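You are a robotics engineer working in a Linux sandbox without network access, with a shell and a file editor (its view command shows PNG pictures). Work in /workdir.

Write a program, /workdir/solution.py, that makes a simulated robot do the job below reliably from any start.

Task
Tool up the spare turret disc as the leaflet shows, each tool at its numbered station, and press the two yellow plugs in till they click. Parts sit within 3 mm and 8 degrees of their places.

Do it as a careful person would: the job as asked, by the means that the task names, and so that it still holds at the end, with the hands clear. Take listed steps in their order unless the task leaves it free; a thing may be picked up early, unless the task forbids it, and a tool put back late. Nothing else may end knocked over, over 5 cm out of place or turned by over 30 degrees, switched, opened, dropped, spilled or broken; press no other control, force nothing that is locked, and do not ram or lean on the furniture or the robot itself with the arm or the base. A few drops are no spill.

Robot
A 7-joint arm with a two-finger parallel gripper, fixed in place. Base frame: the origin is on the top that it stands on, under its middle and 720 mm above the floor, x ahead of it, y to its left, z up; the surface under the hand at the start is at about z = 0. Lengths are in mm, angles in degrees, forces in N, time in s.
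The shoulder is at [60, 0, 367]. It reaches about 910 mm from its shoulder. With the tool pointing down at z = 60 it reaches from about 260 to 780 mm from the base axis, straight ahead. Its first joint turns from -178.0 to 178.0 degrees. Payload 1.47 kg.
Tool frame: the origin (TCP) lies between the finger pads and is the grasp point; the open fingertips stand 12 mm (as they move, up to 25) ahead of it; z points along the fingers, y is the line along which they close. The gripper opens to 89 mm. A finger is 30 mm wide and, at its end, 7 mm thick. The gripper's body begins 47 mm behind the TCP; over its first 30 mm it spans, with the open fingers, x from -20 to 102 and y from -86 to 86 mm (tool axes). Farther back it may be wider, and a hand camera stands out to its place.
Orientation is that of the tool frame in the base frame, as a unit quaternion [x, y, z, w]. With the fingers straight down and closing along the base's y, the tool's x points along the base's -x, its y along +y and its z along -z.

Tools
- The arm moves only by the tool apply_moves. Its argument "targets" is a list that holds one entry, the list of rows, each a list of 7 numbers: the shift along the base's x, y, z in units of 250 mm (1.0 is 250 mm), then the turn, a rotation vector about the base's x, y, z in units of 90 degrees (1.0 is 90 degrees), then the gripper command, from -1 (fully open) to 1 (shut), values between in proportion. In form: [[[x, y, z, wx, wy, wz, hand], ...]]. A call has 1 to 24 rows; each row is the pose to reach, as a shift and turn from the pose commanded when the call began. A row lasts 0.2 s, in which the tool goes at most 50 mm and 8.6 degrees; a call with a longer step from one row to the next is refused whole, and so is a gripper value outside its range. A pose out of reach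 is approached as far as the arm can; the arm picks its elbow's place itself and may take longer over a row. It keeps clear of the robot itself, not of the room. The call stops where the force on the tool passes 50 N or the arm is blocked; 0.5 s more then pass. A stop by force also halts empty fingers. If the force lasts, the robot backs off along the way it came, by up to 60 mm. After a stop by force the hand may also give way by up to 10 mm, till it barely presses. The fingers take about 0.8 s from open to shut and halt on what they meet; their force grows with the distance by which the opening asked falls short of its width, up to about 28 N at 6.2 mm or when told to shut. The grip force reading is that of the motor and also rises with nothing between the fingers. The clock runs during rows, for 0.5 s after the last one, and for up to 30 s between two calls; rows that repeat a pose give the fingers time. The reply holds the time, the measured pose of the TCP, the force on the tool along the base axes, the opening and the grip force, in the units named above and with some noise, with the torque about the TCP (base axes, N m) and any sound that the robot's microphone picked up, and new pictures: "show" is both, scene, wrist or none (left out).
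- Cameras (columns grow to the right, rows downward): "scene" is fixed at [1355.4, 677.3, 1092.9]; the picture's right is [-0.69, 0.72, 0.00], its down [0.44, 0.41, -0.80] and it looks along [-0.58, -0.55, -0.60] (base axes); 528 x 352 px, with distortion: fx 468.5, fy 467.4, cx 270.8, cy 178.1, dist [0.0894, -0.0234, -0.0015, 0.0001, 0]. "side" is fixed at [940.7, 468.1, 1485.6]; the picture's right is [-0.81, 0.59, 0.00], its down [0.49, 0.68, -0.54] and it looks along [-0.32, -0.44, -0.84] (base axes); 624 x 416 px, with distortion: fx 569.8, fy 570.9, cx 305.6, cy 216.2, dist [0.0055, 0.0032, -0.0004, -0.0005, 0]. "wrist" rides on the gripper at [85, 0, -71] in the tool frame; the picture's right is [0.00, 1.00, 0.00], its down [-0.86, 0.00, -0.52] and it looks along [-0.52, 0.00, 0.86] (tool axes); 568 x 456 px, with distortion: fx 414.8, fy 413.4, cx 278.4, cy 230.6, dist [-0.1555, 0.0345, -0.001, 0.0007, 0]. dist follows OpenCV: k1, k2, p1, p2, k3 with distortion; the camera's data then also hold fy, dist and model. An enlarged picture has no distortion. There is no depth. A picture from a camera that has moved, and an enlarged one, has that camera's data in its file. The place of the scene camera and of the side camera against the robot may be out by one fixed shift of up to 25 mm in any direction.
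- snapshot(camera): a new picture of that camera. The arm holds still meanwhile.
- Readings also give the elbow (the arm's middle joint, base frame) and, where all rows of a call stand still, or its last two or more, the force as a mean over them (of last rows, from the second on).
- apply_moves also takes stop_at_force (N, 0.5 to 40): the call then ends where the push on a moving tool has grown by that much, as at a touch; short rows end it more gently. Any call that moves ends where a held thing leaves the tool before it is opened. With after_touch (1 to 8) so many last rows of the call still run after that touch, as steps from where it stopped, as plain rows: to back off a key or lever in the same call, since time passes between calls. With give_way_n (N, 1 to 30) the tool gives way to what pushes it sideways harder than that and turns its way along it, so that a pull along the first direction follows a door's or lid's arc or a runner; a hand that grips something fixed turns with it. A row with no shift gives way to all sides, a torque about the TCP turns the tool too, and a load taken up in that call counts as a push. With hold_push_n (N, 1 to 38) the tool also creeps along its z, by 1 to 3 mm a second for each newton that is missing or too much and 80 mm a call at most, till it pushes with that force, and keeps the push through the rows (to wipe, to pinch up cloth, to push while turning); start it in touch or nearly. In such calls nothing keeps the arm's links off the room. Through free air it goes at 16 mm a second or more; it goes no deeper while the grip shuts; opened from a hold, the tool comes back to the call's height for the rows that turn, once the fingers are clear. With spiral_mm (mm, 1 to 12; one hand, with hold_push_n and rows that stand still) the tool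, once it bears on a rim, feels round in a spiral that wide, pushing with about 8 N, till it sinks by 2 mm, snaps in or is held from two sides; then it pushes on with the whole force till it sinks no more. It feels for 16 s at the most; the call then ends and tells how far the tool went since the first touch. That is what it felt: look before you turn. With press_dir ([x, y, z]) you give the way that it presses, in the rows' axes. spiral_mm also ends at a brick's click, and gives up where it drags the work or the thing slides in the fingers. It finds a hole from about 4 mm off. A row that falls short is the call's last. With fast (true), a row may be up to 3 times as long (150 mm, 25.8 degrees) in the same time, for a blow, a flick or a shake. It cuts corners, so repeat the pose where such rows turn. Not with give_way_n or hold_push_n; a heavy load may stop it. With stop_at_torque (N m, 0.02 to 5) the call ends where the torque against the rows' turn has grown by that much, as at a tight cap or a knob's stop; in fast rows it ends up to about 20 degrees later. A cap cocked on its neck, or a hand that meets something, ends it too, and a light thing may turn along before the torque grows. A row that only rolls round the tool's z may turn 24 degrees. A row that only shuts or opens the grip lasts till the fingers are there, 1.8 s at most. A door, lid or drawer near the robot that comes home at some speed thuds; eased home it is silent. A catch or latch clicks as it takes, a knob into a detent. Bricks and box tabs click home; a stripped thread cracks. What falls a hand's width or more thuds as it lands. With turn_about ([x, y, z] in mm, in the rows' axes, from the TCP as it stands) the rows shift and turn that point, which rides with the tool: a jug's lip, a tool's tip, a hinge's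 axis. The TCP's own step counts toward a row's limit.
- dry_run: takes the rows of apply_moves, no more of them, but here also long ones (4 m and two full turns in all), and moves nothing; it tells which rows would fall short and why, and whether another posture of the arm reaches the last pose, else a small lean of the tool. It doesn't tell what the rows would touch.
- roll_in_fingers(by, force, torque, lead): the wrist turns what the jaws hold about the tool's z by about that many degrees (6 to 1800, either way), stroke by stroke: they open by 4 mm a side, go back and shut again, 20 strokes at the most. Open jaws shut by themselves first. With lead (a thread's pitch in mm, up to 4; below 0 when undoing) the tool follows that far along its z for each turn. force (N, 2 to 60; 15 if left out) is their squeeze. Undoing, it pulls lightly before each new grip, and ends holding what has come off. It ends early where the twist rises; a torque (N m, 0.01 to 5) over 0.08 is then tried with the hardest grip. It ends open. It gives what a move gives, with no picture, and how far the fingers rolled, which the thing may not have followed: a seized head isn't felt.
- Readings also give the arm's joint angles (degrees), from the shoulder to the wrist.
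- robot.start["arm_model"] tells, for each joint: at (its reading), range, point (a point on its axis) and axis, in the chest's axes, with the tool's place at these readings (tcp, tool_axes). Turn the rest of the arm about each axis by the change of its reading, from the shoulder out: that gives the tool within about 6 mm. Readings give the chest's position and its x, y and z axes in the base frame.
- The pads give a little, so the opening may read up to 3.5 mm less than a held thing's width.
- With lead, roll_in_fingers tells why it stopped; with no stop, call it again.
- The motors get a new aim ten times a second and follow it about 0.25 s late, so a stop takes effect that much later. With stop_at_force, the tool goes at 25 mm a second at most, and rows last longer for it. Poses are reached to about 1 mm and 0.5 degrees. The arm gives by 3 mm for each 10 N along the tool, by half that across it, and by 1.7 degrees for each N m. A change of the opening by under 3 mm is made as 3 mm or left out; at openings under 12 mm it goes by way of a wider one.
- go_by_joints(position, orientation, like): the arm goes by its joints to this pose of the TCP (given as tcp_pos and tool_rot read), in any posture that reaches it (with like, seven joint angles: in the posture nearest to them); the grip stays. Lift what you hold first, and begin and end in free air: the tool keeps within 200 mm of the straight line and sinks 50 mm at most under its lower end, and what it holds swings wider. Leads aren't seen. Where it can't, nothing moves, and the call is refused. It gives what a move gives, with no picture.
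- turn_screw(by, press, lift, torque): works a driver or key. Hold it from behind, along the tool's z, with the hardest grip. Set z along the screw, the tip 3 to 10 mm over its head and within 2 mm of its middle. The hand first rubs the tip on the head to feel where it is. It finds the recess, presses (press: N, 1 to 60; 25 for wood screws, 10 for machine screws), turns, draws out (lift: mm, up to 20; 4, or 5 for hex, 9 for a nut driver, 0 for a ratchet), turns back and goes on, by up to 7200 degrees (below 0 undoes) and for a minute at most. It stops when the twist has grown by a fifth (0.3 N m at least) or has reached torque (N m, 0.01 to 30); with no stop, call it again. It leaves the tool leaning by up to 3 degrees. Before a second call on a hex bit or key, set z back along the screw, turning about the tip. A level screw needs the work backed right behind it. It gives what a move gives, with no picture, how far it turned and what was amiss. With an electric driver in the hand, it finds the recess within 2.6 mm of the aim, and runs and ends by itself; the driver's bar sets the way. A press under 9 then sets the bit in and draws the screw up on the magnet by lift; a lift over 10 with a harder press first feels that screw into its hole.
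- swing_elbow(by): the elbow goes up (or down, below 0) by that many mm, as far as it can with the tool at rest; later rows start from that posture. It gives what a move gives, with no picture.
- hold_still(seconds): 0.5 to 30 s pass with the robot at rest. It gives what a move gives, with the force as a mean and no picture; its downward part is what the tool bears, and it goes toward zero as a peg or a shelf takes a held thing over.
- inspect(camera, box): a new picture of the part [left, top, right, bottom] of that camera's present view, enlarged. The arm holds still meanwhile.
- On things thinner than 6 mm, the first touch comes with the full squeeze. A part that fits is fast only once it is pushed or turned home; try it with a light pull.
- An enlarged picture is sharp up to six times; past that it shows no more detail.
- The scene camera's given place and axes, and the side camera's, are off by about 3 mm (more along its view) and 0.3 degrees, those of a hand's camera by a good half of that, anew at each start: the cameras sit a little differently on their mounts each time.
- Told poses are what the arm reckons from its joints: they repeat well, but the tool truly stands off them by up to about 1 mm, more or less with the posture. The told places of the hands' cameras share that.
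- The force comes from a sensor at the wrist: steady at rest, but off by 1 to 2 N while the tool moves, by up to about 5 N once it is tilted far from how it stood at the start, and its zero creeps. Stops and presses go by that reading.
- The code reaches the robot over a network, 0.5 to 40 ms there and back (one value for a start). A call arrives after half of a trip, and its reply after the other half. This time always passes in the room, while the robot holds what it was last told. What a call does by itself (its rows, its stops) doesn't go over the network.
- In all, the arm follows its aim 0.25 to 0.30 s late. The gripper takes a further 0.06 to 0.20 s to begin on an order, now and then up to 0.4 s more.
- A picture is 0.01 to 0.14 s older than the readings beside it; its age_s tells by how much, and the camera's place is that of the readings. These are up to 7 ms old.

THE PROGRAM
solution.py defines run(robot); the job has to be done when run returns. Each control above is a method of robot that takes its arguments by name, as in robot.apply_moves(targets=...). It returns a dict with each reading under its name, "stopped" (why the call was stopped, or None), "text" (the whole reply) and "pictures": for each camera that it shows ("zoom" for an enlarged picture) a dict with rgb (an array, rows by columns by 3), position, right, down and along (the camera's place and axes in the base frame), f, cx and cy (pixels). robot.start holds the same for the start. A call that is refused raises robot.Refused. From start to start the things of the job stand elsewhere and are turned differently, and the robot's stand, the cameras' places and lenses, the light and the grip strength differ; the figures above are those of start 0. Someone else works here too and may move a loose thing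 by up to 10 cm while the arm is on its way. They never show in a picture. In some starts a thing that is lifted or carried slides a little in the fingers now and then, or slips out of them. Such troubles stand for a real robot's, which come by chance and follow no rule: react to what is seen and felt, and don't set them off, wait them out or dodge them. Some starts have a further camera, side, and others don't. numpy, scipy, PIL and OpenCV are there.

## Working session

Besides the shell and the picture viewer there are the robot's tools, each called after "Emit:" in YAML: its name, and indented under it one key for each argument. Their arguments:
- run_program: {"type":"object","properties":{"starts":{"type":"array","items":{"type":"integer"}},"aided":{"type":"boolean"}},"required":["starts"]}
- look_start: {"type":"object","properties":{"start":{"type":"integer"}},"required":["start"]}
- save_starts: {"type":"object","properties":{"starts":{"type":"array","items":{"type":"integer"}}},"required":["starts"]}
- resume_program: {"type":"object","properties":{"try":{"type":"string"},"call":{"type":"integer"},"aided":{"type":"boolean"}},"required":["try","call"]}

Start 0 reads:
time: 0.0
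tcp_pos: [250.5, -368.3, 326.8]
tool_rot: [-0.001, 1.0, 0.001, -0.001]
wrist_force: [0.0, 0.0, 0.0]
moment: [0.0, 0.0, 0.0]
finger_gap: 89.0
grasp_force: 0.1
joint angles: [-66.9, -10.2, 4.0, 127.9, 0.8, 62.3, 116.6]
elbow: [62.9, 2.0, 665.1]
chest position: [-0.0, -0.1, 366.9]
chest axes: [[1.0, -0.0004, 0.0], [0.0004, 1.0, 0.0], [0.0, 0.0, 1.0]]
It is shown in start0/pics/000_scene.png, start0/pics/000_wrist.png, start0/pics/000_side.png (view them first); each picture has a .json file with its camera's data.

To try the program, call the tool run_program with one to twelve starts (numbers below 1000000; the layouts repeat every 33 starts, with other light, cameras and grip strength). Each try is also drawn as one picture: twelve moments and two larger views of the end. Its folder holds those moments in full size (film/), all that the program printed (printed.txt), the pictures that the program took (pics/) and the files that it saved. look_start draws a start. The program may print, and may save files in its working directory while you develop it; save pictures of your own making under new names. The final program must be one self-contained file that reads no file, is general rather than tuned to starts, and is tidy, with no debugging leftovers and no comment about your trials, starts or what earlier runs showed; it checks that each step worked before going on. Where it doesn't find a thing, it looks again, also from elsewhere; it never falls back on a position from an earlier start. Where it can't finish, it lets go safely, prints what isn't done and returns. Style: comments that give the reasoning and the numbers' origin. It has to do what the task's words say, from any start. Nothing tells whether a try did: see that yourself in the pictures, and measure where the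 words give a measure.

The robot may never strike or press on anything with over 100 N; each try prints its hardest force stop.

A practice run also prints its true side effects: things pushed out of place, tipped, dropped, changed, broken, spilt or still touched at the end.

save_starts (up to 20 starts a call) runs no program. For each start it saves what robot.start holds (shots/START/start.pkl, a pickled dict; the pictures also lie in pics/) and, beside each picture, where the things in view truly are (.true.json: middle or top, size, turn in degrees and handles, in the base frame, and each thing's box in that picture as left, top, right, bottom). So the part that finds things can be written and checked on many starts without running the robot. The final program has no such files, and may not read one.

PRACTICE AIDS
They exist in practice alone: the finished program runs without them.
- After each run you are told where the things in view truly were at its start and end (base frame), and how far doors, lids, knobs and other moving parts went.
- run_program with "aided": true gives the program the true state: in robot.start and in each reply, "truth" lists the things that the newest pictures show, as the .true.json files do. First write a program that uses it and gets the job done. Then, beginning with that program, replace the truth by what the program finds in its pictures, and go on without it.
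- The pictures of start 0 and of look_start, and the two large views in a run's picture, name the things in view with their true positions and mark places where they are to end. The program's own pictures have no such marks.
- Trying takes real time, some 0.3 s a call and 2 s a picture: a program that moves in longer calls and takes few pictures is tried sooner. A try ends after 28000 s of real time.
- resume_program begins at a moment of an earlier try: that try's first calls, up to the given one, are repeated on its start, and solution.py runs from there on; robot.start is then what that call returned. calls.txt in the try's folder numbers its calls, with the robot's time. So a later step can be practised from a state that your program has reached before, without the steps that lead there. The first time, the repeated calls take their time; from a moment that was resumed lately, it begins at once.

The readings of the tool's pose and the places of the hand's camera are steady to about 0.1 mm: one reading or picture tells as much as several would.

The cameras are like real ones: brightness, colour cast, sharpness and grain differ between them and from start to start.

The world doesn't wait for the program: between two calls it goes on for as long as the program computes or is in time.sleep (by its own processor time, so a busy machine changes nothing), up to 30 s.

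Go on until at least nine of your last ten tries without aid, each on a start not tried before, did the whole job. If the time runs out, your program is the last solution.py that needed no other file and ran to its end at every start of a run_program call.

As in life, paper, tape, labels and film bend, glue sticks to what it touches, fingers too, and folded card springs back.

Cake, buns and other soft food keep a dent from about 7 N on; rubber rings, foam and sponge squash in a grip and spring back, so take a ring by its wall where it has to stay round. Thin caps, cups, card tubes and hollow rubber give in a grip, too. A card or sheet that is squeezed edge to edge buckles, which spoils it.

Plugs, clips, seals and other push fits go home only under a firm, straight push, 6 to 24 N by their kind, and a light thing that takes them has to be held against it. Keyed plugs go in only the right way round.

```bash
cd /workdir; ls -laR . | head -50; cat start0/pics/*.json; nproc; free -g; python3 -V; python3 -c "import cv2, scipy, numpy; print(cv2.__version__, scipy.__version__, numpy.__version__)"
```

```text
.:
total 16
drwxr-xr-x  4 agent agent 4096 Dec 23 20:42 .
drwxr-xr-x 22 root  root  4096 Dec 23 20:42 ..
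drwxr-xr-x  2 agent agent 4096 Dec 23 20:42 pics
drwxr-xr-x  3 agent agent 4096 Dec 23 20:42 start0

./pics:
total 8
drwxr-xr-x 2 agent agent 4096 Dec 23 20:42 .
drwxr-xr-x 4 agent agent 4096 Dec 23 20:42 ..

./start0:
total 12
drwxr-xr-x 3 agent agent 4096 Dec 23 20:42 .
drwxr-xr-x 4 agent agent 4096 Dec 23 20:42 ..
drwxr-xr-x 2 agent agent 4096 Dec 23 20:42 pics

./start0/pics:
total 1068
drwxr-xr-x 2 agent agent   4096 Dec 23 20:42 .
drwxr-xr-x 3 agent agent   4096 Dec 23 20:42 ..
-rw-r--r-- 1 agent agent    275 Jan  1  1970 000_scene.json
-rw-r--r-- 1 agent agent 294325 Jan  1  1970 000_scene.png
-rw-r--r-- 1 agent agent    275 Jan  1  1970 000_side.json
-rw-r--r-- 1 agent agent 363532 Jan  1  1970 000_side.png
-rw-r--r-- 1 agent agent    270 Jan  1  1970 000_wrist.json
-rw-r--r-- 1 agent agent 413278 Jan  1  1970 000_wrist.png
{"position": [1355.4, 677.3, 1092.9], "right": [-0.6887, 0.725, 0.0], "down": [0.4363, 0.4144, -0.7987], "along": [-0.5791, -0.5501, -0.6017], "f": 468.5, "cx": 270.8, "cy": 178.1, "fy": 467.4, "dist": [0.0894, -0.0234, -0.0015, 0.0001, 0], "model": "radial", "age_s": 0.089}{"position": [940.7, 468.1, 1485.6], "right": [-0.8089, 0.5879, 0.0], "down": [0.4934, 0.6789, -0.5437], "along": [-0.3197, -0.4398, -0.8393], "f": 569.8, "cx": 305.6, "cy": 216.2, "fy": 570.9, "dist": [0.0055, 0.0032, -0.0004, -0.0005, 0], "model": "radial", "age_s": 0.095}{"position": [165.8, -368.3, 398.0], "right": [-0.002, 1.0, 0.0009], "down": [0.8564, 0.0012, 0.5163], "along": [0.5163, 0.0019, -0.8564], "f": 414.8, "cx": 278.4, "cy": 230.6, "fy": 413.4, "dist": [-0.1555, 0.0345, -0.001, 0.0007, 0], "model": "radial", "age_s": 0.086}2
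               total        used        free      shared  buff/cache   available
Mem:               3           0           3           0           0           3
Swap:              0           0           0
Python 3.13.15
4.12.0 1.16.1 2.3.5
```

View /workdir/start0/pics/000_scene.png

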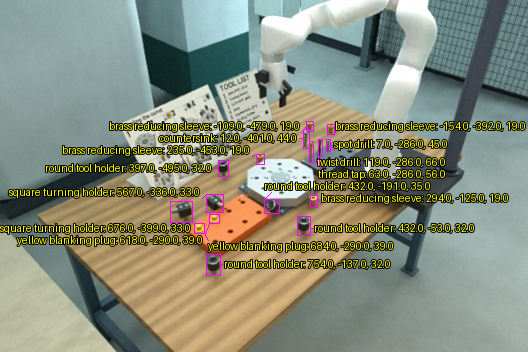

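View /workdir/start0/pics/000_wrist.png

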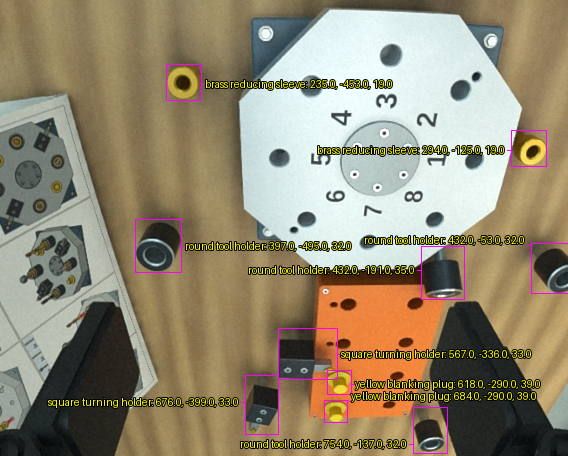

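View /workdir/start0/pics/000_side.png

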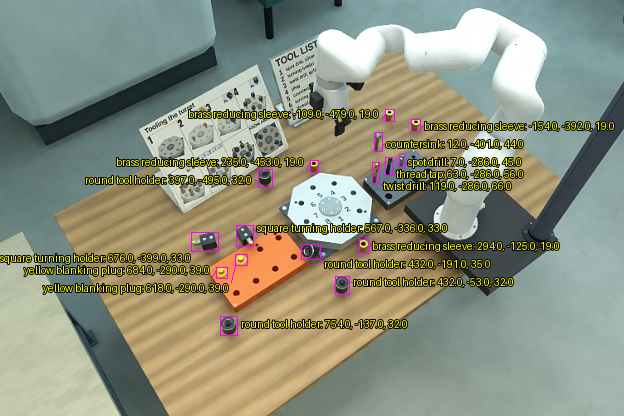

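Emit:
save_starts:
  starts: [0,1,2,3,4,5,6,7,8,9,10,11,12,13,14,15,16,17,18,19]

```text
shots/0: start.pkl, pics/000_scene.true.json, pics/000_wrist.true.json, pics/000_side.true.json
shots/1: start.pkl, pics/000_scene.true.json, pics/000_wrist.true.json, pics/000_side.true.json
shots/2: start.pkl, pics/000_scene.true.json, pics/000_wrist.true.json, pics/000_side.true.json
shots/3: start.pkl, pics/000_scene.true.json, pics/000_wrist.true.json, pics/000_side.true.json
shots/4: start.pkl, pics/000_scene.true.json, pics/000_wrist.true.json, pics/000_side.true.json
shots/5: start.pkl, pics/000_scene.true.json, pics/000_wrist.true.json, pics/000_side.true.json
shots/6: start.pkl, pics/000_scene.true.json, pics/000_wrist.true.json, pics/000_side.true.json
shots/7: start.pkl, pics/000_scene.true.json, pics/000_wrist.true.json, pics/000_side.true.json
shots/8: start.pkl, pics/000_scene.true.json, pics/000_wrist.true.json, pics/000_side.true.json
shots/9: start.pkl, pics/000_scene.true.json, pics/000_wrist.true.json, pics/000_side.true.json
shots/10: start.pkl, pics/000_scene.true.json, pics/000_wrist.true.json, pics/000_side.true.json
shots/11: start.pkl, pics/000_scene.true.json, pics/000_wrist.true.json, pics/000_side.true.json
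shots/12: start.pkl, pics/000_scene.true.json, pics/000_wrist.true.json, pics/000_side.true.json
shots/13: start.pkl, pics/000_scene.true.json, pics/000_wrist.true.json, pics/000_side.true.json
shots/14: start.pkl, pics/000_scene.true.json, pics/000_wrist.true.json, pics/000_side.true.json
shots/15: start.pkl, pics/000_scene.true.json, pics/000_wrist.true.json
shots/16: start.pkl, pics/000_scene.true.json, pics/000_wrist.true.json, pics/000_side.true.json
shots/17: start.pkl, pics/000_scene.true.json, pics/000_wrist.true.json, pics/000_side.true.json
shots/18: start.pkl, pics/000_scene.true.json, pics/000_wrist.true.json, pics/000_side.true.json
shots/19: start.pkl, pics/000_scene.true.json, pics/000_wrist.true.json, pics/000_side.true.json
```

Emit:
look_start:
  start: 1

```text
time: 0.0
tcp_pos: [441.9, -137.9, 344.9]
tool_rot: [0.0, 1.0, 0.0, 0.0]
wrist_force: [0.0, 0.0, 0.0]
moment: [0.0, 0.0, 0.0]
finger_gap: 88.8
grasp_force: 0.1
joint angles: [-107.1, -50.3, 66.1, 123.8, 45.0, 84.4, 122.6]
elbow: [168.0, 187.9, 571.1]
chest position: [-0.2, -0.1, 367.2]
chest axes: [[1.0, -0.0004, 0.0], [0.0004, 1.0, 0.0], [0.0, 0.0, 1.0]]
pictures: runs/002_start1/pics/000_scene.png, runs/002_start1/pics/000_wrist.png, runs/002_start1/pics/000_side.png
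```

```bash
cd /workdir; cat shots/0/pics/000_scene.true.json; echo; ls -la shots/0/pics; python3 -c "
import pickle
s=pickle.load(open('shots/0/start.pkl','rb'))
for k,v in s.items():
    if k=='pictures':
        for c,p in v.items(): print(c,{a:(b if a!='rgb' else b.shape) for a,b in p.items()})
    else: print(k,':',v)
"
```

```text
{"time_s": 0.0, "things": [{"name": "round tool holder", "centre": [432.0, -191.0, 35.0], "size": [40.0, 40.0, 64.0], "yaw": -13.0, "tilt": 37, "foot_top_z": [-4.0, 75.0], "box": [264, 199, 279, 213]}, {"name": "brass reducing sleeve", "centre": [294.0, -125.0, 19.0], "size": [28.0, 28.0, 38.0], "yaw": 72.0, "tilt": 0, "foot_top_z": [0.0, 38.0], "box": [310, 195, 317, 207]}, {"name": "spot drill", "centre": [7.0, -286.0, 45.0], "size": [12.0, 12.0, 79.0], "yaw": 180.0, "tilt": 0, "foot_top_z": [5.0, 84.0], "box": [326, 139, 330, 151]}, {"name": "round tool holder", "centre": [432.0, -53.0, 32.0], "size": [40.0, 40.0, 64.0], "yaw": 12.0, "tilt": 0, "foot_top_z": [0.0, 64.0], "box": [297, 216, 310, 235]}, {"name": "brass reducing sleeve", "centre": [-109.0, -479.0, 19.0], "size": [28.0, 28.0, 38.0], "yaw": 75.0, "tilt": 0, "foot_top_z": [0.0, 38.0], "box": [306, 121, 313, 131]}, {"name": "twist drill", "centre": [119.0, -286.0, 66.0], "size": [12.0, 12.0, 121.0], "yaw": 180.0, "tilt": 0, "foot_top_z": [5.0, 126.0], "box": [309, 141, 313, 162]}, {"name": "round tool holder", "centre": [754.0, -137.0, 32.0], "size": [40.0, 40.0, 64.0], "yaw": 8.0, "tilt": 0, "foot_top_z": [0.0, 64.0], "box": [206, 254, 220, 275]}, {"name": "brass reducing sleeve", "centre": [-154.0, -392.0, 19.0], "size": [28.0, 28.0, 38.0], "yaw": -99.0, "tilt": 0, "foot_top_z": [0.0, 38.0], "box": [327, 124, 334, 134]}, {"name": "countersink", "centre": [12.0, -401.0, 44.0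], "size": [25.0, 25.0, 87.0], "yaw": 73.0, "tilt": 0, "foot_top_z": [0.0, 87.0], "box": [303, 129, 309, 148]}, {"name": "round tool holder", "centre": [397.0, -495.0, 32.0], "size": [40.0, 40.0, 64.0], "yaw": -135.0, "tilt": 0, "foot_top_z": [0.0, 64.0], "box": [218, 160, 228, 176]}, {"name": "brass reducing sleeve", "centre": [235.0, -453.0, 19.0], "size": [28.0, 28.0, 38.0], "yaw": 148.0, "tilt": 0, "foot_top_z": [0.0, 38.0], "box": [256, 154, 264, 164]}, {"name": "thread tap", "centre": [63.0, -286.0, 56.0], "size": [12.0, 12.0, 102.0], "yaw": 180.0, "tilt": 0, "foot_top_z": [5.0, 107.0], "box": [318, 139, 322, 156]}, {"name": "square turning holder", "centre": [676.0, -399.0, 33.0], "size": [70.0, 36.0, 65.0], "yaw": -19.0, "tilt": 0, "foot_top_z": [0.0, 65.0], "box": [170, 201, 192, 222]}, {"name": "square turning holder", "centre": [567.0, -336.0, 33.0], "size": [70.0, 36.0, 65.0], "yaw": 87.0, "tilt": 0, "foot_top_z": [0.0, 65.0], "box": [206, 194, 223, 212]}, {"name": "yellow blanking plug", "centre": [618.0, -290.0, 39.0], "size": [32.0, 32.0, 34.0], "yaw": 180.0, "tilt": 0, "foot_top_z": [22.0, 56.0], "box": [209, 214, 219, 223]}, {"name": "yellow blanking plug", "centre": [684.0, -290.0, 39.0], "size": [32.0, 32.0, 34.0], "yaw": 180.0, "tilt": 0, "foot_top_z": [22.0, 56.0], "box": [194, 223, 204, 233]}]}
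total 1056
drwxr-xr-x 2 agent agent   4096 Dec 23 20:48 .
drwxr-xr-x 3 agent agent   4096 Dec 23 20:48 ..
-rw-r--r-- 1 agent agent    275 Jan  1  1970 000_scene.json
-rw-r--r-- 1 agent agent 277759 Jan  1  1970 000_scene.png
-rw-r--r-- 1 agent agent   2798 Jan  1  1970 000_scene.true.json
-rw-r--r-- 1 agent agent    275 Jan  1  1970 000_side.json
-rw-r--r-- 1 agent agent 350755 Jan  1  1970 000_side.png
-rw-r--r-- 1 agent agent   2798 Jan  1  1970 000_side.true.json
-rw-r--r-- 1 agent agent    270 Jan  1  1970 000_wrist.json
-rw-r--r-- 1 agent agent 416760 Jan  1  1970 000_wrist.png
-rw-r--r-- 1 agent agent   2623 Jan  1  1970 000_wrist.true.json
stopped : None
text : time: 0.0
tcp_pos: [250.5, -368.3, 326.8]
tool_rot: [-0.001, 1.0, 0.001, -0.001]
wrist_force: [0.0, 0.0, 0.0]
moment: [0.0, 0.0, 0.0]
finger_gap: 89.0
grasp_force: 0.1
joint angles: [-66.9, -10.2, 4.0, 127.9, 0.8, 62.3, 116.6]
elbow: [62.9, 2.0, 665.1]
chest position: [-0.0, -0.1, 366.9]
chest axes: [[1.0, -0.0004, 0.0], [0.0004, 1.0, 0.0], [0.0, 0.0, 1.0]]
time : 0.0
tcp_pos : [250.5, -368.3, 326.8]
tool_rot : [-0.001, 1.0, 0.001, -0.001]
wrist_force : [0.0, 0.0, 0.0]
moment : [0.0, 0.0, 0.0]
finger_gap : 89.0
grasp_force : 0.1
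joint angles : [-66.9, -10.2, 4.0, 127.9, 0.8, 62.3, 116.6]
elbow : [62.9, 2.0, 665.1]
chest position : [-0.0, -0.1, 366.9]
chest axes : [[1.0, -0.0004, 0.0], [0.0004, 1.0, 0.0], [0.0, 0.0, 1.0]]
scene {'position': array([1355.4,  677.3, 1092.9]), 'right': array([-0.6887,  0.725 ,  0.    ]), 'down': array([ 0.4363,  0.4144, -0.7987]), 'along': array([-0.5791, -0.5501, -0.6017]), 'f': 468.5, 'cx': 270.8, 'cy': 178.1, 'fy': 467.4, 'dist': array([ 0.0894, -0.0234, -0.0015,  0.0001,  0.    ]), 'model': 'radial', 'age_s': 0.089, 'rgb': (352, 528, 3)}
wrist {'position': array([ 165.8, -368.3,  398. ]), 'right': array([-2.e-03,  1.e+00,  9.e-04]), 'down': array([0.8564, 0.0012, 0.5163]), 'along': array([ 0.5163,  0.0019, -0.8564]), 'f': 414.8, 'cx': 278.4, 'cy': 230.6, 'fy': 413.4, 'dist': array([-0.1555,  0.0345, -0.001 ,  0.0007,  0.    ]), 'model': 'radial', 'age_s': 0.086, 'rgb': (456, 568, 3)}
side {'position': array([ 940.7,  468.1, 1485.6]), 'right': array([-0.8089,  0.5879,  0.    ]), 'down': array([ 0.4934,  0.6789, -0.5437]), 'along': array([-0.3197, -0.4398, -0.8393]), 'f': 569.8, 'cx': 305.6, 'cy': 216.2, 'fy': 570.9, 'dist': array([ 0.0055,  0.0032, -0.0004, -0.0005,  0.    ]), 'model': 'radial', 'age_s': 0.095, 'rgb': (416, 624, 3)}
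arm_model : {'at': [-66.85, -10.18, 4.02, 127.93, 0.78, 62.31, 116.62], 'range': [[-175.0, 175.0], [-116.0, 118.0], [-175.0, 175.0], [-3.0, 181.0], [-175.0, 175.0], [-95.0, 178.0], [-175.0, 175.0]], 'point': [[60.0, 0.0, 0.0], [60.0, 0.0, 0.0], [39.6, 47.6, 288.4], [63.3, 1.7, 297.7], [216.8, -300.8, 206.7], [216.8, -300.8, 206.7], [250.9, -368.5, 109.5]], 'axis': [[0.0, 0.0, 1.0], [0.9195, 0.3931, 0.0], [-0.0695, 0.1625, 0.9843], [0.8901, 0.4555, -0.0124], [0.3979, -0.7903, -0.466], [0.8931, 0.4499, -0.0003], [-0.0009, 0.0012, -1.0]], 'slides': [False, False, False, False, False, False, False], 'tcp': [250.7, -368.3, -40.3], 'tool_axes': [[-1.0, -0.002, 0.0009], [-0.002, 1.0, 0.0012], [-0.0009, 0.0012, -1.0]]}
```

View /workdir/runs/002_start1/pics/000_side.png

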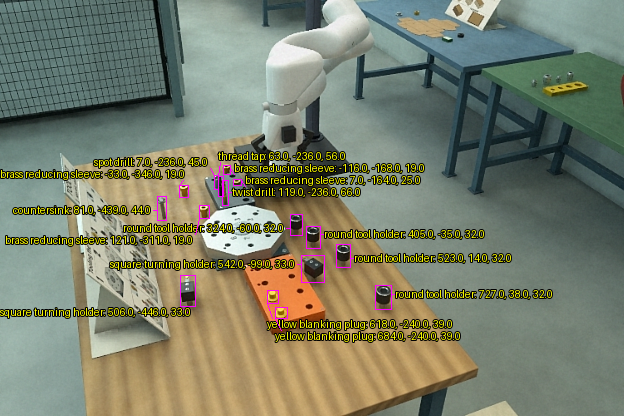

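```bash
cd /workdir; cat > montage.py <<'E'
import sys,cv2,numpy as np
def montage(files,cols,out,w=None):
    ims=[cv2.imread(f) for f in files]
    ims=[i if i is not None else np.zeros((10,10,3),np.uint8) for i in ims]
    W=w or max(i.shape[1] for i in ims)
    ims=[cv2.resize(i,(W,int(i.shape[0]*W/i.shape[1])),interpolation=cv2.INTER_AREA if i.shape[1]>W else cv2.INTER_CUBIC) for i in ims]
    H=max(i.shape[0] for i in ims)
    rows=(len(ims)+cols-1)//cols
    M=np.zeros((rows*H,cols*W,3),np.uint8)
    for k,i in enumerate(ims):
        M[k//cols*H:k//cols*H+i.shape[0],k%cols*W:k%cols*W+W]=i
        cv2.putText(M,files[k][-34:],(k%cols*W+3,k//cols*H+12),0,0.4,(0,0,255),1)
    cv2.imwrite(out,M)
if __name__=='__main__':
    montage(sys.argv[4:],int(sys.argv[2]),sys.argv[1],int(sys.argv[3]) or None)
E
mkdir -p v; python3 montage.py v/m.png 3 0 shots/{0,1,2,3,4,5,6,7,8}/pics/000_wrist.png
python3 - <<'E'
import json,pickle
for s in range(20):
    st=pickle.load(open(f'shots/{s}/start.pkl','rb'))
    print(s,st['tcp_pos'],st['tool_rot'],st['joint angles'],st['chest position'], st['chest axes'][0])
    T={}
    import glob
    for f in glob.glob(f'shots/{s}/pics/*.true.json'):
        for t in json.load(open(f))['things']:
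            T[(t['name'],tuple(t['centre']))]=t
    print('   ',' | '.join(f"{k[0].split()[0][:5]} {int(k[1][0])},{int(k[1][1])},{int(k[1][2])}"+(f" T{t['tilt']}" if t['tilt'] else '') for k,t in sorted(T.items())))
E
```

```text
0 [250.5, -368.3, 326.8] [-0.001, 1.0, 0.001, -0.001] [-66.9, -10.2, 4.0, 127.9, 0.8, 62.3, 116.6] [-0.0, -0.1, 366.9] [1.0, -0.0004, 0.0]
    brass -154,-392,19 | brass -109,-479,19 | brass 235,-453,19 | brass 294,-125,19 | count 12,-401,44 | round 397,-495,32 | round 432,-191,35 T37 | round 432,-53,32 | round 754,-137,32 | spot 7,-286,45 | squar 567,-336,33 | squar 676,-399,33 | threa 63,-286,56 | twist 119,-286,66 | yello 618,-290,39 | yello 684,-290,39
1 [441.9, -137.9, 344.9] [0.0, 1.0, 0.0, 0.0] [-107.1, -50.3, 66.1, 123.8, 45.0, 84.4, 122.6] [-0.2, -0.1, 367.2] [1.0, -0.0004, 0.0]
    brass -116,-168,19 | brass -33,-346,19 | brass 7,-164,25 | brass 121,-311,19 | count 81,-439,44 | round 324,-60,32 | round 405,-35,32 | round 523,14,32 | round 727,38,32 | spot 7,-236,45 | squar 506,-446,33 | squar 542,-99,33 | threa 63,-236,56 | twist 119,-236,66 | yello 618,-240,39 | yello 684,-240,39
2 [206.7, -292.3, 314.5] [0.0, 1.0, 0.0, 0.001] [-68.5, -27.6, 4.6, 145.0, 2.5, 62.4, 114.4] [-0.1, -0.1, 367.0] [1.0, -0.0004, 0.0]
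    brass -43,-214,25 | brass 47,-451,19 | brass 144,-429,19 | brass 310,-94,19 | count 43,-398,44 | round 247,-131,32 | round 553,-141,32 | round 634,-210,38 | round 647,-384,32 | spot -43,-286,45 | squar 410,-104,35 T90 | squar 453,-381,18 T90 | threa 13,-286,56 | twist 69,-286,66 | yello 568,-290,39 | yello 634,-290,39
3 [396.2, 108.7, 367.0] [0.0, 1.0, -0.001, 0.001] [71.4, -35.1, -43.1, 132.6, -24.0, 75.8, -139.8] [0.0, -0.2, 367.1] [1.0, -0.0004, 0.0]
    brass -253,-224,19 | brass -149,-214,25 | brass -139,-377,19 | brass 36,-353,19 | count -115,-452,44 | round 284,-99,32 T180 | round 358,-448,32 T180 | round 450,-67,32 T180 | round 463,-406,32 | spot -93,-286,45 | squar 227,-124,33 | squar 635,-110,33 | threa -37,-286,56 | twist 19,-286,66 | yello 518,-290,39 | yello 584,-290,39
4 [447.1, 20.5, 331.3] [0.0, 1.0, 0.0, 0.0] [80.4, -43.1, -62.8, 129.8, -38.6, 76.8, -144.2] [-0.0, 0.0, 367.0] [1.0, -0.0004, 0.0]
    brass -139,-329,19 | brass -73,-332,19 | brass 48,-380,19 | brass 308,-91,19 | count -192,-397,44 | round 479,-51,32 T180 | round 480,-10,32 | round 613,-83,32 | round 685,-299,32 | spot -93,-286,45 | squar 303,-371,41 | squar 403,-370,33 | threa -37,-286,56 | twist 19,-286,66 | yello 518,-290,39 | yello 584,-290,39
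5 [419.7, 28.4, 329.4] [-0.004, 1.0, -0.001, 0.002] [80.2, -50.7, -59.1, 134.3, -42.5, 80.9, -138.6] [0.1, 0.1, 366.9] [1.0, 0.0002, 0.0]
    brass 306,-208,19 | brass 456,-117,19 | count 168,-166,49 | leafl 784,-31,133 | round 304,237,32 | round 566,528,32 | round 732,252,32 | round 807,359,32 | squar 411,315,14 T54 | squar 676,119,33 | threa 247,-87,56 | twist 286,-47,66 | yello 642,303,39 | yello 689,349,39
6 [394.3, 80.7, 366.5] [-0.001, 1.0, -0.001, 0.0] [68.4, -38.1, -43.3, 133.8, -25.8, 77.3, -142.2] [0.1, 0.1, 366.8] [1.0, -0.0004, 0.0]
    brass -218,-257,19 | brass -93,-164,25 | brass -84,-277,19 | brass 21,-318,19 | count -130,-365,44 | round 309,-418,32 | round 435,21,32 | round 575,-54,32 | round 676,-257,32 | spot -93,-236,45 | squar 337,-305,33 | squar 684,-138,33 | threa -37,-236,56 | twist 19,-236,66 | yello 518,-240,39 | yello 584,-240,39
7 [447.9, 114.8, 300.9] [0.0, 1.0, 0.002, -0.002] [92.4, -32.1, -67.7, 130.9, -32.2, 66.2, -137.5] [0.1, 0.2, 367.0] [1.0, -0.0004, 0.0]
    brass -60,-367,19 | brass 36,-384,19 | brass 264,-97,19 | count -143,-226,44 | round 424,-461,32 | round 471,-103,32 | round 499,-494,32 | round 762,-184,32 | spot 7,-286,45 | squar 639,-55,33 | squar 657,-483,33 | threa 63,-286,56 | twist 119,-286,66 | yello 618,-290,39 | yello 684,-290,39
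8 [443.1, 89.3, 366.3] [0.0, 1.0, 0.0, -0.001] [76.3, -29.1, -53.0, 125.7, -23.7, 74.3, -146.1] [0.0, 0.1, 367.0] [1.0, -0.0004, 0.0]
    brass -86,-381,19 | brass 57,-366,19 | brass 63,-214,25 | brass 280,-140,19 | count -119,-290,44 | round 368,-435,32 | round 526,-49,32 T180 | round 610,-87,32 | round 692,-71,32 | spot 7,-286,45 | squar 420,-142,18 T90 | squar 519,-400,33 | threa 63,-286,56 | twist 119,-286,66 | yello 618,-290,39 | yello 684,-290,39
9 [453.1, 94.1, 291.2] [0.0, 1.0, 0.0, 0.0] [90.2, -32.2, -69.1, 132.0, -33.3, 64.8, -139.9] [0.1, 0.0, 367.0] [1.0, 0.0002, 0.0]
    brass 103,-258,19 | brass 245,-284,19 | brass 371,-129,19 | brass 529,-105,19 | count 323,-245,44 | round 383,359,32 T180 | round 423,389,32 | round 528,534,32 | round 702,155,32 T180 | spot 207,-127,45 | squar 603,-16,33 | squar 777,377,33 | threa 247,-87,56 | twist 286,-47,66 | yello 642,303,39 | yello 689,349,39
10 [459.2, -61.5, 328.4] [-0.001, 1.0, -0.001, 0.001] [-96.4, -52.6, 67.4, 126.1, 47.5, 83.4, 132.0] [-0.2, 0.1, 366.9] [1.0, -0.0004, 0.0]
    brass -58,-413,19 | brass 69,-214,25 | brass 122,-436,19 | brass 329,-132,19 | count -159,-251,44 | round 287,-72,32 | round 400,-63,32 | round 545,-443,32 | round 765,-273,32 | spot -43,-286,45 | squar 458,-385,18 T90 | squar 625,-132,33 | threa 13,-286,56 | twist 69,-286,66 | yello 568,-290,39 | yello 634,-290,39
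11 [464.9, -37.6, 346.8] [-0.001, 1.0, -0.001, 0.0] [82.0, -49.8, -66.1, 123.5, -44.6, 84.4, -148.1] [-0.2, 0.1, 367.1] [1.0, -0.0004, 0.0]
    brass -33,-416,19 | brass 44,-402,19 | brass 113,-283,19 | brass 266,-60,19 | count 254,-393,44 | round 492,-14,32 | round 518,-332,32 | round 540,-102,32 | round 592,-416,32 | spot 57,-236,45 | squar 335,-75,33 | squar 753,-62,33 | threa 113,-236,56 | twist 169,-236,66 | yello 668,-240,39 | yello 734,-240,39
12 [330.0, -226.2, 291.4] [0.001, 1.0, 0.0, -0.002] [-50.9, -20.7, 10.4, 143.3, 4.2, 57.3, 136.6] [-0.1, 0.1, 367.1] [1.0, 0.0, 0.0]
    brass -108,-287,19 | brass -63,-386,19 | brass 20,-406,19 | brass 262,-83,19 | count 91,-305,44 | round 331,-8,32 | round 418,0,32 | round 436,-160,38 | round 531,-439,32 | spot -43,-236,45 | squar 417,-358,18 T90 | squar 752,-265,33 | threa 13,-236,56 | twist 69,-236,66 | yello 568,-240,39 | yello 634,-240,39
13 [228.3, -309.9, 272.4] [0.0, 1.0, 0.0, 0.0] [-67.5, -18.9, 5.9, 145.4, 2.4, 53.4, 116.6] [0.0, -0.1, 367.0] [1.0, -0.0004, 0.0]
    brass -130,-243,19 | brass -44,-327,19 | brass 29,-325,20 T9 | brass 165,-443,19 | count -82,-410,44 | leafl 421,-604,133 | round 411,-378,40 | round 430,-172,20 T90 | round 498,-67,32 | round 760,-131,32 | squar 535,-358,33 | squar 656,-437,33 | threa 63,-286,56 | twist 119,-286,66 | yello 618,-290,39 | yello 684,-290,39
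14 [380.0, 375.3, 363.2] [0.0, 1.0, 0.0, 0.0] [44.0, 3.2, 5.7, 107.2, -0.3, 69.6, -130.2] [0.0, 0.0, 367.0] [1.0, 0.0002, 0.0]
    brass 134,-322,19 | brass 177,83,19 | brass 247,-249,19 | brass 298,-172,19 | count 441,-98,44 | round 331,340,32 | round 345,250,32 | round 461,169,36 T7 | round 745,358,32 | spot 172,-162,45 | squar 498,436,33 | squar 591,30,33 | threa 211,-122,56 | twist 251,-83,66 | yello 607,267,39 | yello 653,314,39
15 [462.7, 9.9, 289.4] [-0.001, 1.0, 0.0, 0.0] [75.4, -29.4, -67.5, 132.8, -30.6, 63.0, -154.2] [0.0, 0.0, 366.9] [1.0, 0.0002, 0.0]
    brass -3,-262,19 | brass 164,22,19 | brass 176,-293,19 | brass 333,-258,19 | count 298,-310,44 | round 287,196,32 T180 | round 486,373,32 | round 775,285,32 | round 779,150,32 | spot 172,-233,45 | squar 415,264,35 T90 | squar 666,97,18 T90 | threa 211,-193,56 | twist 251,-153,66 | yello 607,197,39 | yello 653,243,39
16 [303.7, -401.5, 308.5] [0.0, 1.0, 0.0, 0.0] [-59.3, 1.1, 0.6, 118.8, 0.0, 60.1, 121.3] [-0.1, 0.0, 366.9] [1.0, -0.0004, 0.0]
    brass -185,-374,19 | brass -98,-482,19 | brass -33,-353,19 | brass 209,-141,19 | count 13,-465,44 | round 380,-455,32 | round 396,-88,32 T180 | round 549,-104,32 | round 714,-268,32 | spot -93,-286,45 | squar 364,-6,33 | squar 463,-464,33 | threa -37,-286,56 | twist 19,-286,66 | yello 518,-290,39 | yello 584,-290,39
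17 [454.1, 89.7, 314.8] [0.001, 1.0, 0.0, 0.0] [90.9, -36.4, -67.1, 129.2, -35.4, 70.7, -138.2] [0.1, -0.1, 367.1] [1.0, -0.0004, 0.0]
    brass -107,-147,19 | brass -99,-214,25 | brass -52,-392,19 | brass 61,-445,19 | count 194,-433,44 | round 544,-385,32 | round 645,-140,32 | round 669,-465,32 | round 729,-251,32 | spot -43,-286,45 | squar 302,-109,33 | squar 488,-59,33 | threa 13,-286,56 | twist 69,-286,66 | yello 568,-290,39 | yello 634,-290,39
18 [452.3, -96.8, 318.3] [0.0, 1.0, 0.0, -0.001] [-102.5, -54.1, 68.6, 126.8, 49.3, 83.4, 126.1] [-0.0, -0.2, 367.0] [1.0, -0.0004, 0.0]
    brass 7,-284,19 | brass 96,-275,20 T9 | brass 166,-325,12 T81 | brass 377,-52,12 T81 | count 105,-337,44 | round 431,-101,20 T90 | round 560,-7,32 T180 | round 684,-160,38 | round 699,-101,32 | spot 7,-236,45 | squar 490,-359,18 T90 | squar 759,-250,33 | threa 63,-236,56 | twist 119,-236,66 | yello 618,-240,39 | yello 684,-240,39
19 [323.3, -358.7, 257.1] [0.001, 1.0, 0.0, 0.0] [-54.4, 0.3, 0.7, 128.8, 0.0, 50.9, 126.4] [-0.0, -0.1, 367.0] [1.0, -0.0004, 0.0]
    brass -143,-274,19 | brass 45,-384,19 | count 128,-361,44 | leafl 411,-621,133 | round 383,-105,32 | round 496,-81,32 | round 528,-445,32 | round 680,-351,32 | spot 7,-286,45 | squar 287,-86,33 | squar 346,-451,33 | threa 63,-286,56 | twist 119,-286,66 | yello 618,-290,39 | yello 684,-290,39
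```

View /workdir/v/m.png

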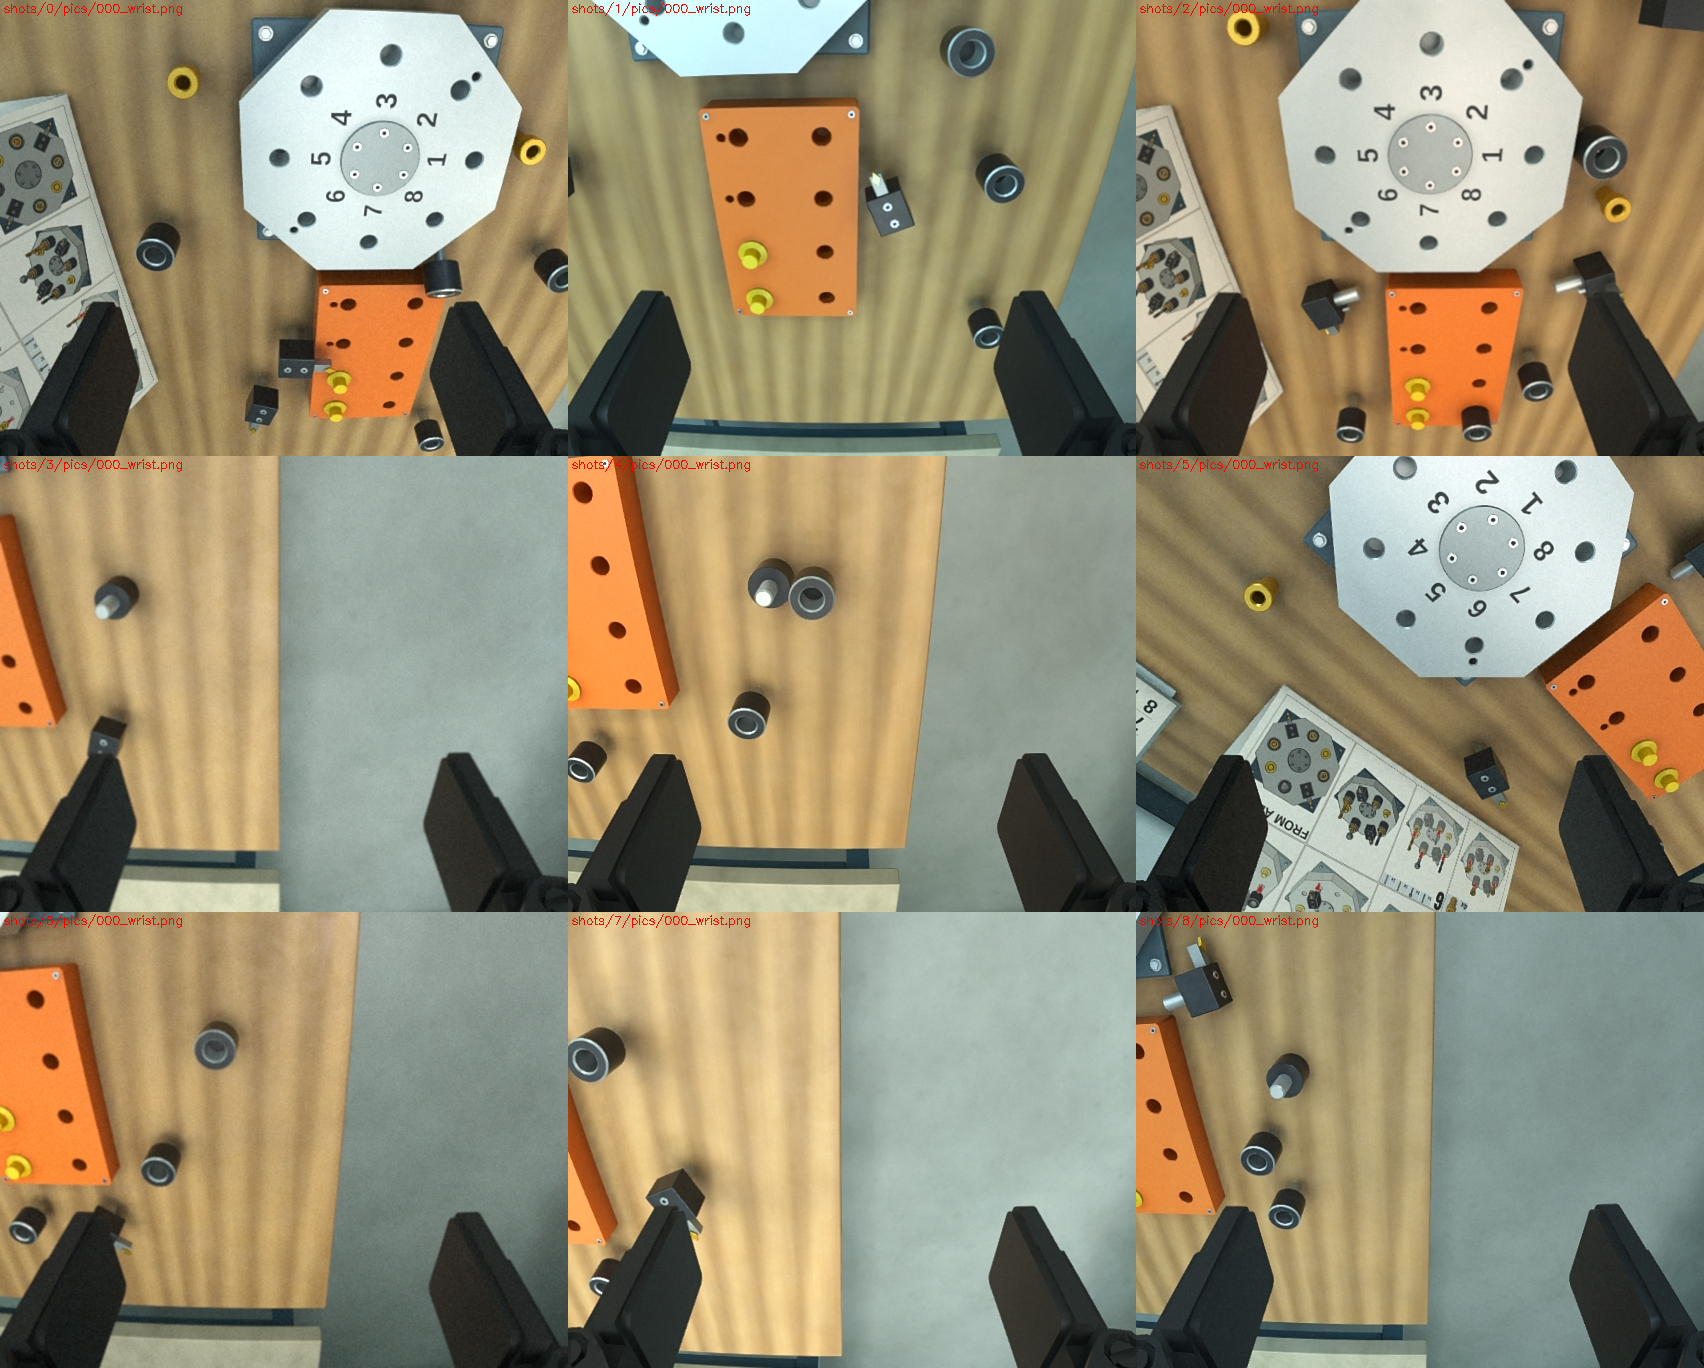

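Emit:
save_starts:
  starts: [20,21,22,23,24,25,26,27,28,29,30,31,32,33,34,35,36,37,38,39]

```text
shots/20: start.pkl, pics/000_scene.true.json, pics/000_wrist.true.json, pics/000_side.true.json
shots/21: start.pkl, pics/000_scene.true.json, pics/000_wrist.true.json, pics/000_side.true.json
shots/22: start.pkl, pics/000_scene.true.json, pics/000_wrist.true.json, pics/000_side.true.json
shots/23: start.pkl, pics/000_scene.true.json, pics/000_wrist.true.json
shots/24: start.pkl, pics/000_scene.true.json, pics/000_wrist.true.json, pics/000_side.true.json
shots/25: start.pkl, pics/000_scene.true.json, pics/000_wrist.true.json, pics/000_side.true.json
shots/26: start.pkl, pics/000_scene.true.json, pics/000_wrist.true.json, pics/000_side.true.json
shots/27: start.pkl, pics/000_scene.true.json, pics/000_wrist.true.json, pics/000_side.true.json
shots/28: start.pkl, pics/000_scene.true.json, pics/000_wrist.true.json, pics/000_side.true.json
shots/29: start.pkl, pics/000_scene.true.json, pics/000_wrist.true.json, pics/000_side.true.json
shots/30: start.pkl, pics/000_scene.true.json, pics/000_wrist.true.json, pics/000_side.true.json
shots/31: start.pkl, pics/000_scene.true.json, pics/000_wrist.true.json, pics/000_side.true.json
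shots/32: start.pkl, pics/000_scene.true.json, pics/000_wrist.true.json, pics/000_side.true.json
shots/33: start.pkl, pics/000_scene.true.json, pics/000_wrist.true.json, pics/000_side.true.json
shots/34: start.pkl, pics/000_scene.true.json, pics/000_wrist.true.json, pics/000_side.true.json
shots/35: start.pkl, pics/000_scene.true.json, pics/000_wrist.true.json, pics/000_side.true.json
shots/36: start.pkl, pics/000_scene.true.json, pics/000_wrist.true.json, pics/000_side.true.json
shots/37: start.pkl, pics/000_scene.true.json, pics/000_wrist.true.json
shots/38: start.pkl, pics/000_scene.true.json, pics/000_wrist.true.json, pics/000_side.true.json
shots/39: start.pkl, pics/000_scene.true.json, pics/000_wrist.true.json, pics/000_side.true.json
```

```bash
cd /workdir; cat > solution.py <<'E'
import numpy as np, pickle
from scipy.spatial.transform import Rotation as R
def run(robot):
    print(robot.start.get('truth'))
    print([m for m in dir(robot) if not m.startswith('_')])
    r=robot.inspect(camera='side', box=[135,55,305,215]); print(r['text']); print(r.keys())
    r=robot.inspect(camera='side', box=[255,30,345,130])
    r=robot.inspect(camera='side', box=[270,100,450,270])
    # look at the leaflet with the wrist camera
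    def look(cam,target):
        cam=np.array(cam,float); target=np.array(target,float)
        a=target-cam; a/=np.linalg.norm(a)
        return a
    Rt=R.from_euler('z',-90,degrees=True)*R.from_quat([0,1,0,0])
    Rt=R.from_euler('x',-25,degrees=True)*Rt
    r=robot.go_by_joints(position=[400,-400,330],orientation=Rt.as_quat().tolist()); print(r['text'])
    r=robot.snapshot(camera='wrist'); print(r['text'])
    for b in ([0,0,284,228],[284,0,568,228],[0,150,284,378],[284,150,568,378]):
        robot.inspect(camera='wrist',box=b)
E
```

```text
(no output)
```

Emit:
run_program:
  starts: [0]
  aided: true

```text
start 0: the program ran to its end; ended at 5 s after 9 calls; force stops 0; side effects: none; picture: runs/004_start0/film.png
truly, at the start (base frame, mm): round tool holder middle [432.0, -191.0, 35.0], turned -13.0 degrees; brass reducing sleeve middle [294.0, -125.0, 19.0], turned 72.0 degrees; spot drill middle [7.0, -286.0, 45.0], turned 180.0 degrees; round tool holder middle [432.0, -53.0, 32.0], turned 12.0 degrees; brass reducing sleeve middle [-109.0, -479.0, 19.0], turned 75.0 degrees; twist drill middle [119.0, -286.0, 66.0], turned 180.0 degrees; round tool holder middle [754.0, -137.0, 32.0], turned 8.0 degrees; brass reducing sleeve middle [-154.0, -392.0, 19.0], turned -99.0 degrees; countersink middle [12.0, -401.0, 44.0], turned 73.0 degrees; round tool holder middle [397.0, -495.0, 32.0], turned -135.0 degrees; brass reducing sleeve middle [235.0, -453.0, 19.0], turned 148.0 degrees; thread tap middle [63.0, -286.0, 56.0], turned 180.0 degrees; square turning holder middle [676.0, -399.0, 33.0], turned -19.0 degrees; square turning holder middle [567.0, -336.0, 33.0], turned 87.0 degrees; yellow blanking plug middle [618.0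, -290.0, 39.0], turned 180.0 degrees; yellow blanking plug middle [684.0, -290.0, 39.0], turned 180.0 degrees
truly, at the end (base frame, mm): round tool holder middle [432.0, -191.0, 35.0], turned -13.0 degrees; brass reducing sleeve middle [294.0, -125.0, 19.0], turned 72.0 degrees; spot drill middle [7.0, -286.0, 45.0], turned 180.0 degrees; round tool holder middle [432.0, -53.0, 32.0], turned 12.0 degrees; brass reducing sleeve middle [-109.0, -479.0, 19.0], turned 75.0 degrees; twist drill middle [119.0, -286.0, 66.0], turned 180.0 degrees; round tool holder middle [754.0, -137.0, 32.0], turned 8.0 degrees; brass reducing sleeve middle [-154.0, -392.0, 19.0], turned -99.0 degrees; countersink middle [12.0, -401.0, 44.0], turned 73.0 degrees; round tool holder middle [397.0, -495.0, 32.0], turned -135.0 degrees; brass reducing sleeve middle [235.0, -453.0, 19.0], turned 148.0 degrees; thread tap middle [63.0, -286.0, 56.0], turned 180.0 degrees; square turning holder middle [676.0, -399.0, 33.0], turned -19.0 degrees; square turning holder middle [567.0, -336.0, 33.0], turned 87.0 degrees; yellow blanking plug middle [618.0, -290.0, 39.0], turned 180.0 degrees; yellow blanking plug middle [684.0, -290.0, 39.0], turned 180.0 degrees
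], 'size': [12.0, 12.0, 79.0], 'yaw': 180.0, 'tilt': 0, 'foot_top_z': [5.0, 84.0]}, {'name': 'round tool holder', 'centre': [432.0, -53.0, 32.0], 'size': [40.0, 40.0, 64.0], 'yaw': 12.0, 'tilt': 0, 'foot_top_z': [0.0, 64.0]}, {'name': 'brass reducing sleeve', 'centre': [-109.0, -479.0, 19.0], 'size': [28.0, 28.0, 38.0], 'yaw': 75.0, 'tilt': 0, 'foot_top_z': [0.0, 38.0]}, {'name': 'twist drill', 'centre': [119.0, -286.0, 66.0], 'size': [12.0, 12.0, 121.0], 'yaw': 180.0, 'tilt': 0, 'foot_top_z': [5.0, 126.0]}, {'name': 'round tool holder', 'centre': [754.0, -137.0, 32.0], 'size': [40.0, 40.0, 64.0], 'yaw': 8.0, 'tilt': 0, 'foot_top_z': [0.0, 64.0]}, {'name': 'brass reducing sleeve', 'centre': [-154.0, -392.0, 19.0], 'size': [28.0, 28.0, 38.0], 'yaw': -99.0, 'tilt': 0, 'foot_top_z': [0.0, 38.0]}, {'name': 'countersink', 'centre': [12.0, -401.0, 44.0], 'size': [25.0, 25.0, 87.0], 'yaw': 73.0, 'tilt': 0, 'foot_top_z': [0.0, 87.0]}, {'name': 'round tool holder', 'centre': [397.0, -495.0, 32.0], 'size': [40.0, 40.0, 64.0], 'yaw': -135.0, 'tilt': 0, 'foot_top_z': [0.0, 64.0]}, {'name': 'brass reducing sleeve', 'centre': [235.0, -453.0, 19.0], 'size': [28.0, 28.0, 38.0], 'yaw': 148.0, 'tilt': 0, 'foot_top_z': [0.0, 38.0]}, {'name': 'thread tap', 'centre': [63.0, -286.0, 56.0], 'size': [12.0, 12.0, 102.0], 'yaw': 180.0, 'tilt': 0, 'foot_top_z': [5.0, 107.0]}, {'name': 'square turning holder', 'centre': [676.0, -399.0, 33.0], 'size': [70.0, 36.0, 65.0], 'yaw': -19.0, 'tilt': 0, 'foot_top_z': [0.0, 65.0]}, {'name': 'square turning holder', 'centre': [567.0, -336.0, 33.0], 'size': [70.0, 36.0, 65.0], 'yaw': 87.0, 'tilt': 0, 'foot_top_z': [0.0, 65.0]}, {'name': 'yellow blanking plug', 'centre': [618.0, -290.0, 39.0], 'size': [32.0, 32.0, 34.0], 'yaw': 180.0, 'tilt': 0, 'foot_top_z': [22.0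, 56.0]}, {'name': 'yellow blanking plug', 'centre': [684.0, -290.0, 39.0], 'size': [32.0, 32.0, 34.0], 'yaw': 180.0, 'tilt': 0, 'foot_top_z': [22.0, 56.0]}]
['Refused', 'start']
2.59 times; it has an f, cx and cy of its own
dict_keys(['stopped', 'text', '2.59 times; it has an f, cx and cy of its own', 'truth', 'pictures'])
time: 5.4
tcp_pos: [400.0, -399.6, 330.3]
tool_rot: [0.69, 0.69, -0.154, 0.154]
wrist_force: [-0.1, 0.0, 0.2]
moment: [0.01, -0.01, -0.01]
finger_gap: 89.0
grasp_force: 0.1
joint angles: [-43.5, -0.6, -0.7, 123.6, -27.1, 42.1, -116.3]
elbow: [95.0, -34.0, 660.9]
chest position: [-0.0, -0.1, 366.9]
chest axes: [[1.0, 0.0, 0.0], [0.0, 1.0, 0.0], [0.0, 0.0, 1.0]]
taken
```

```bash
cd /workdir; ls -R runs/004_start0; cat runs/004_start0/calls.txt; python3 montage.py v/m.png 2 800 runs/004_start0/pics/*.png; cat runs/004_start0/pics/*zoom*.json
```

```text
runs/004_start0:
calls.txt
film
film.png
pics
printed.txt
solution.py

runs/004_start0/film:
00_0s.png
01_0s.png
02_0s.png
03_5s.png
04_5s.png
05_5s.png
06_5s.png
07_5s.png
08_5s.png
09_5s.png
10_5s.png
11_5s.png

runs/004_start0/pics:
000_scene.json
000_scene.png
000_side.json
000_side.png
000_wrist.json
000_wrist.png
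001_zoom.json
001_zoom.png
002_zoom.json
002_zoom.png
003_zoom.json
003_zoom.png
006_wrist.json
006_wrist.png
007_zoom.json
007_zoom.png
008_zoom.json
008_zoom.png
009_zoom.json
009_zoom.png
010_zoom.json
010_zoom.png
1 0.0 s inspect
2 0.1 s inspect
3 0.1 s inspect
4 5.4 s go_by_joints
5 5.4 s snapshot
6 5.4 s inspect
7 5.4 s inspect
8 5.4 s inspect
9 5.5 s inspect
{"position": [940.7, 468.1, 1485.6], "right": [-0.8089, 0.5879, 0.0], "down": [0.4934, 0.6789, -0.5437], "along": [-0.3197, -0.4398, -0.8393], "f": 1477.5, "cx": 533.6, "cy": 416.8, "age_s": 0.092}{"position": [940.7, 468.1, 1485.6], "right": [-0.8089, 0.5879, 0.0], "down": [0.4934, 0.6789, -0.5437], "along": [-0.3197, -0.4398, -0.8393], "f": 2367.1, "cx": 335.1, "cy": 771.1, "age_s": 0.112}{"position": [940.7, 468.1, 1485.6], "right": [-0.8089, 0.5879, 0.0], "down": [0.4934, 0.6789, -0.5437], "along": [-0.3197, -0.4398, -0.8393], "f": 1390.8, "cx": 179.1, "cy": 282.8, "age_s": 0.108}{"position": [399.9, -292.2, 358.4], "right": [1.0, 0.001, 0.0004], "down": [0.0003, -0.5536, 0.8328], "along": [0.001, -0.8328, -0.5536], "f": 724.1, "cx": 555.1, "cy": 457.6, "age_s": 0.105}{"position": [399.9, -292.2, 358.4], "right": [1.0, 0.0009, 0.0004], "down": [0.0002, -0.5536, 0.8328], "along": [0.0009, -0.8328, -0.5536], "f": 722.0, "cx": -7.5, "cy": 457.4, "age_s": 0.092}{"position": [399.9, -292.2, 358.4], "right": [1.0, 0.0008, 0.0005], "down": [0.0001, -0.5536, 0.8328], "along": [0.0009, -0.8328, -0.5536], "f": 748.4, "cx": 556.3, "cy": 157.8, "age_s": 0.102}{"position": [399.9, -292.3, 358.4], "right": [1.0, 0.0007, 0.0005], "down": [-0.0, -0.5536, 0.8328], "along": [0.0009, -0.8328, -0.5536], "f": 745.9, "cx": -9.4, "cy": 157.7, "age_s": 0.099}
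```

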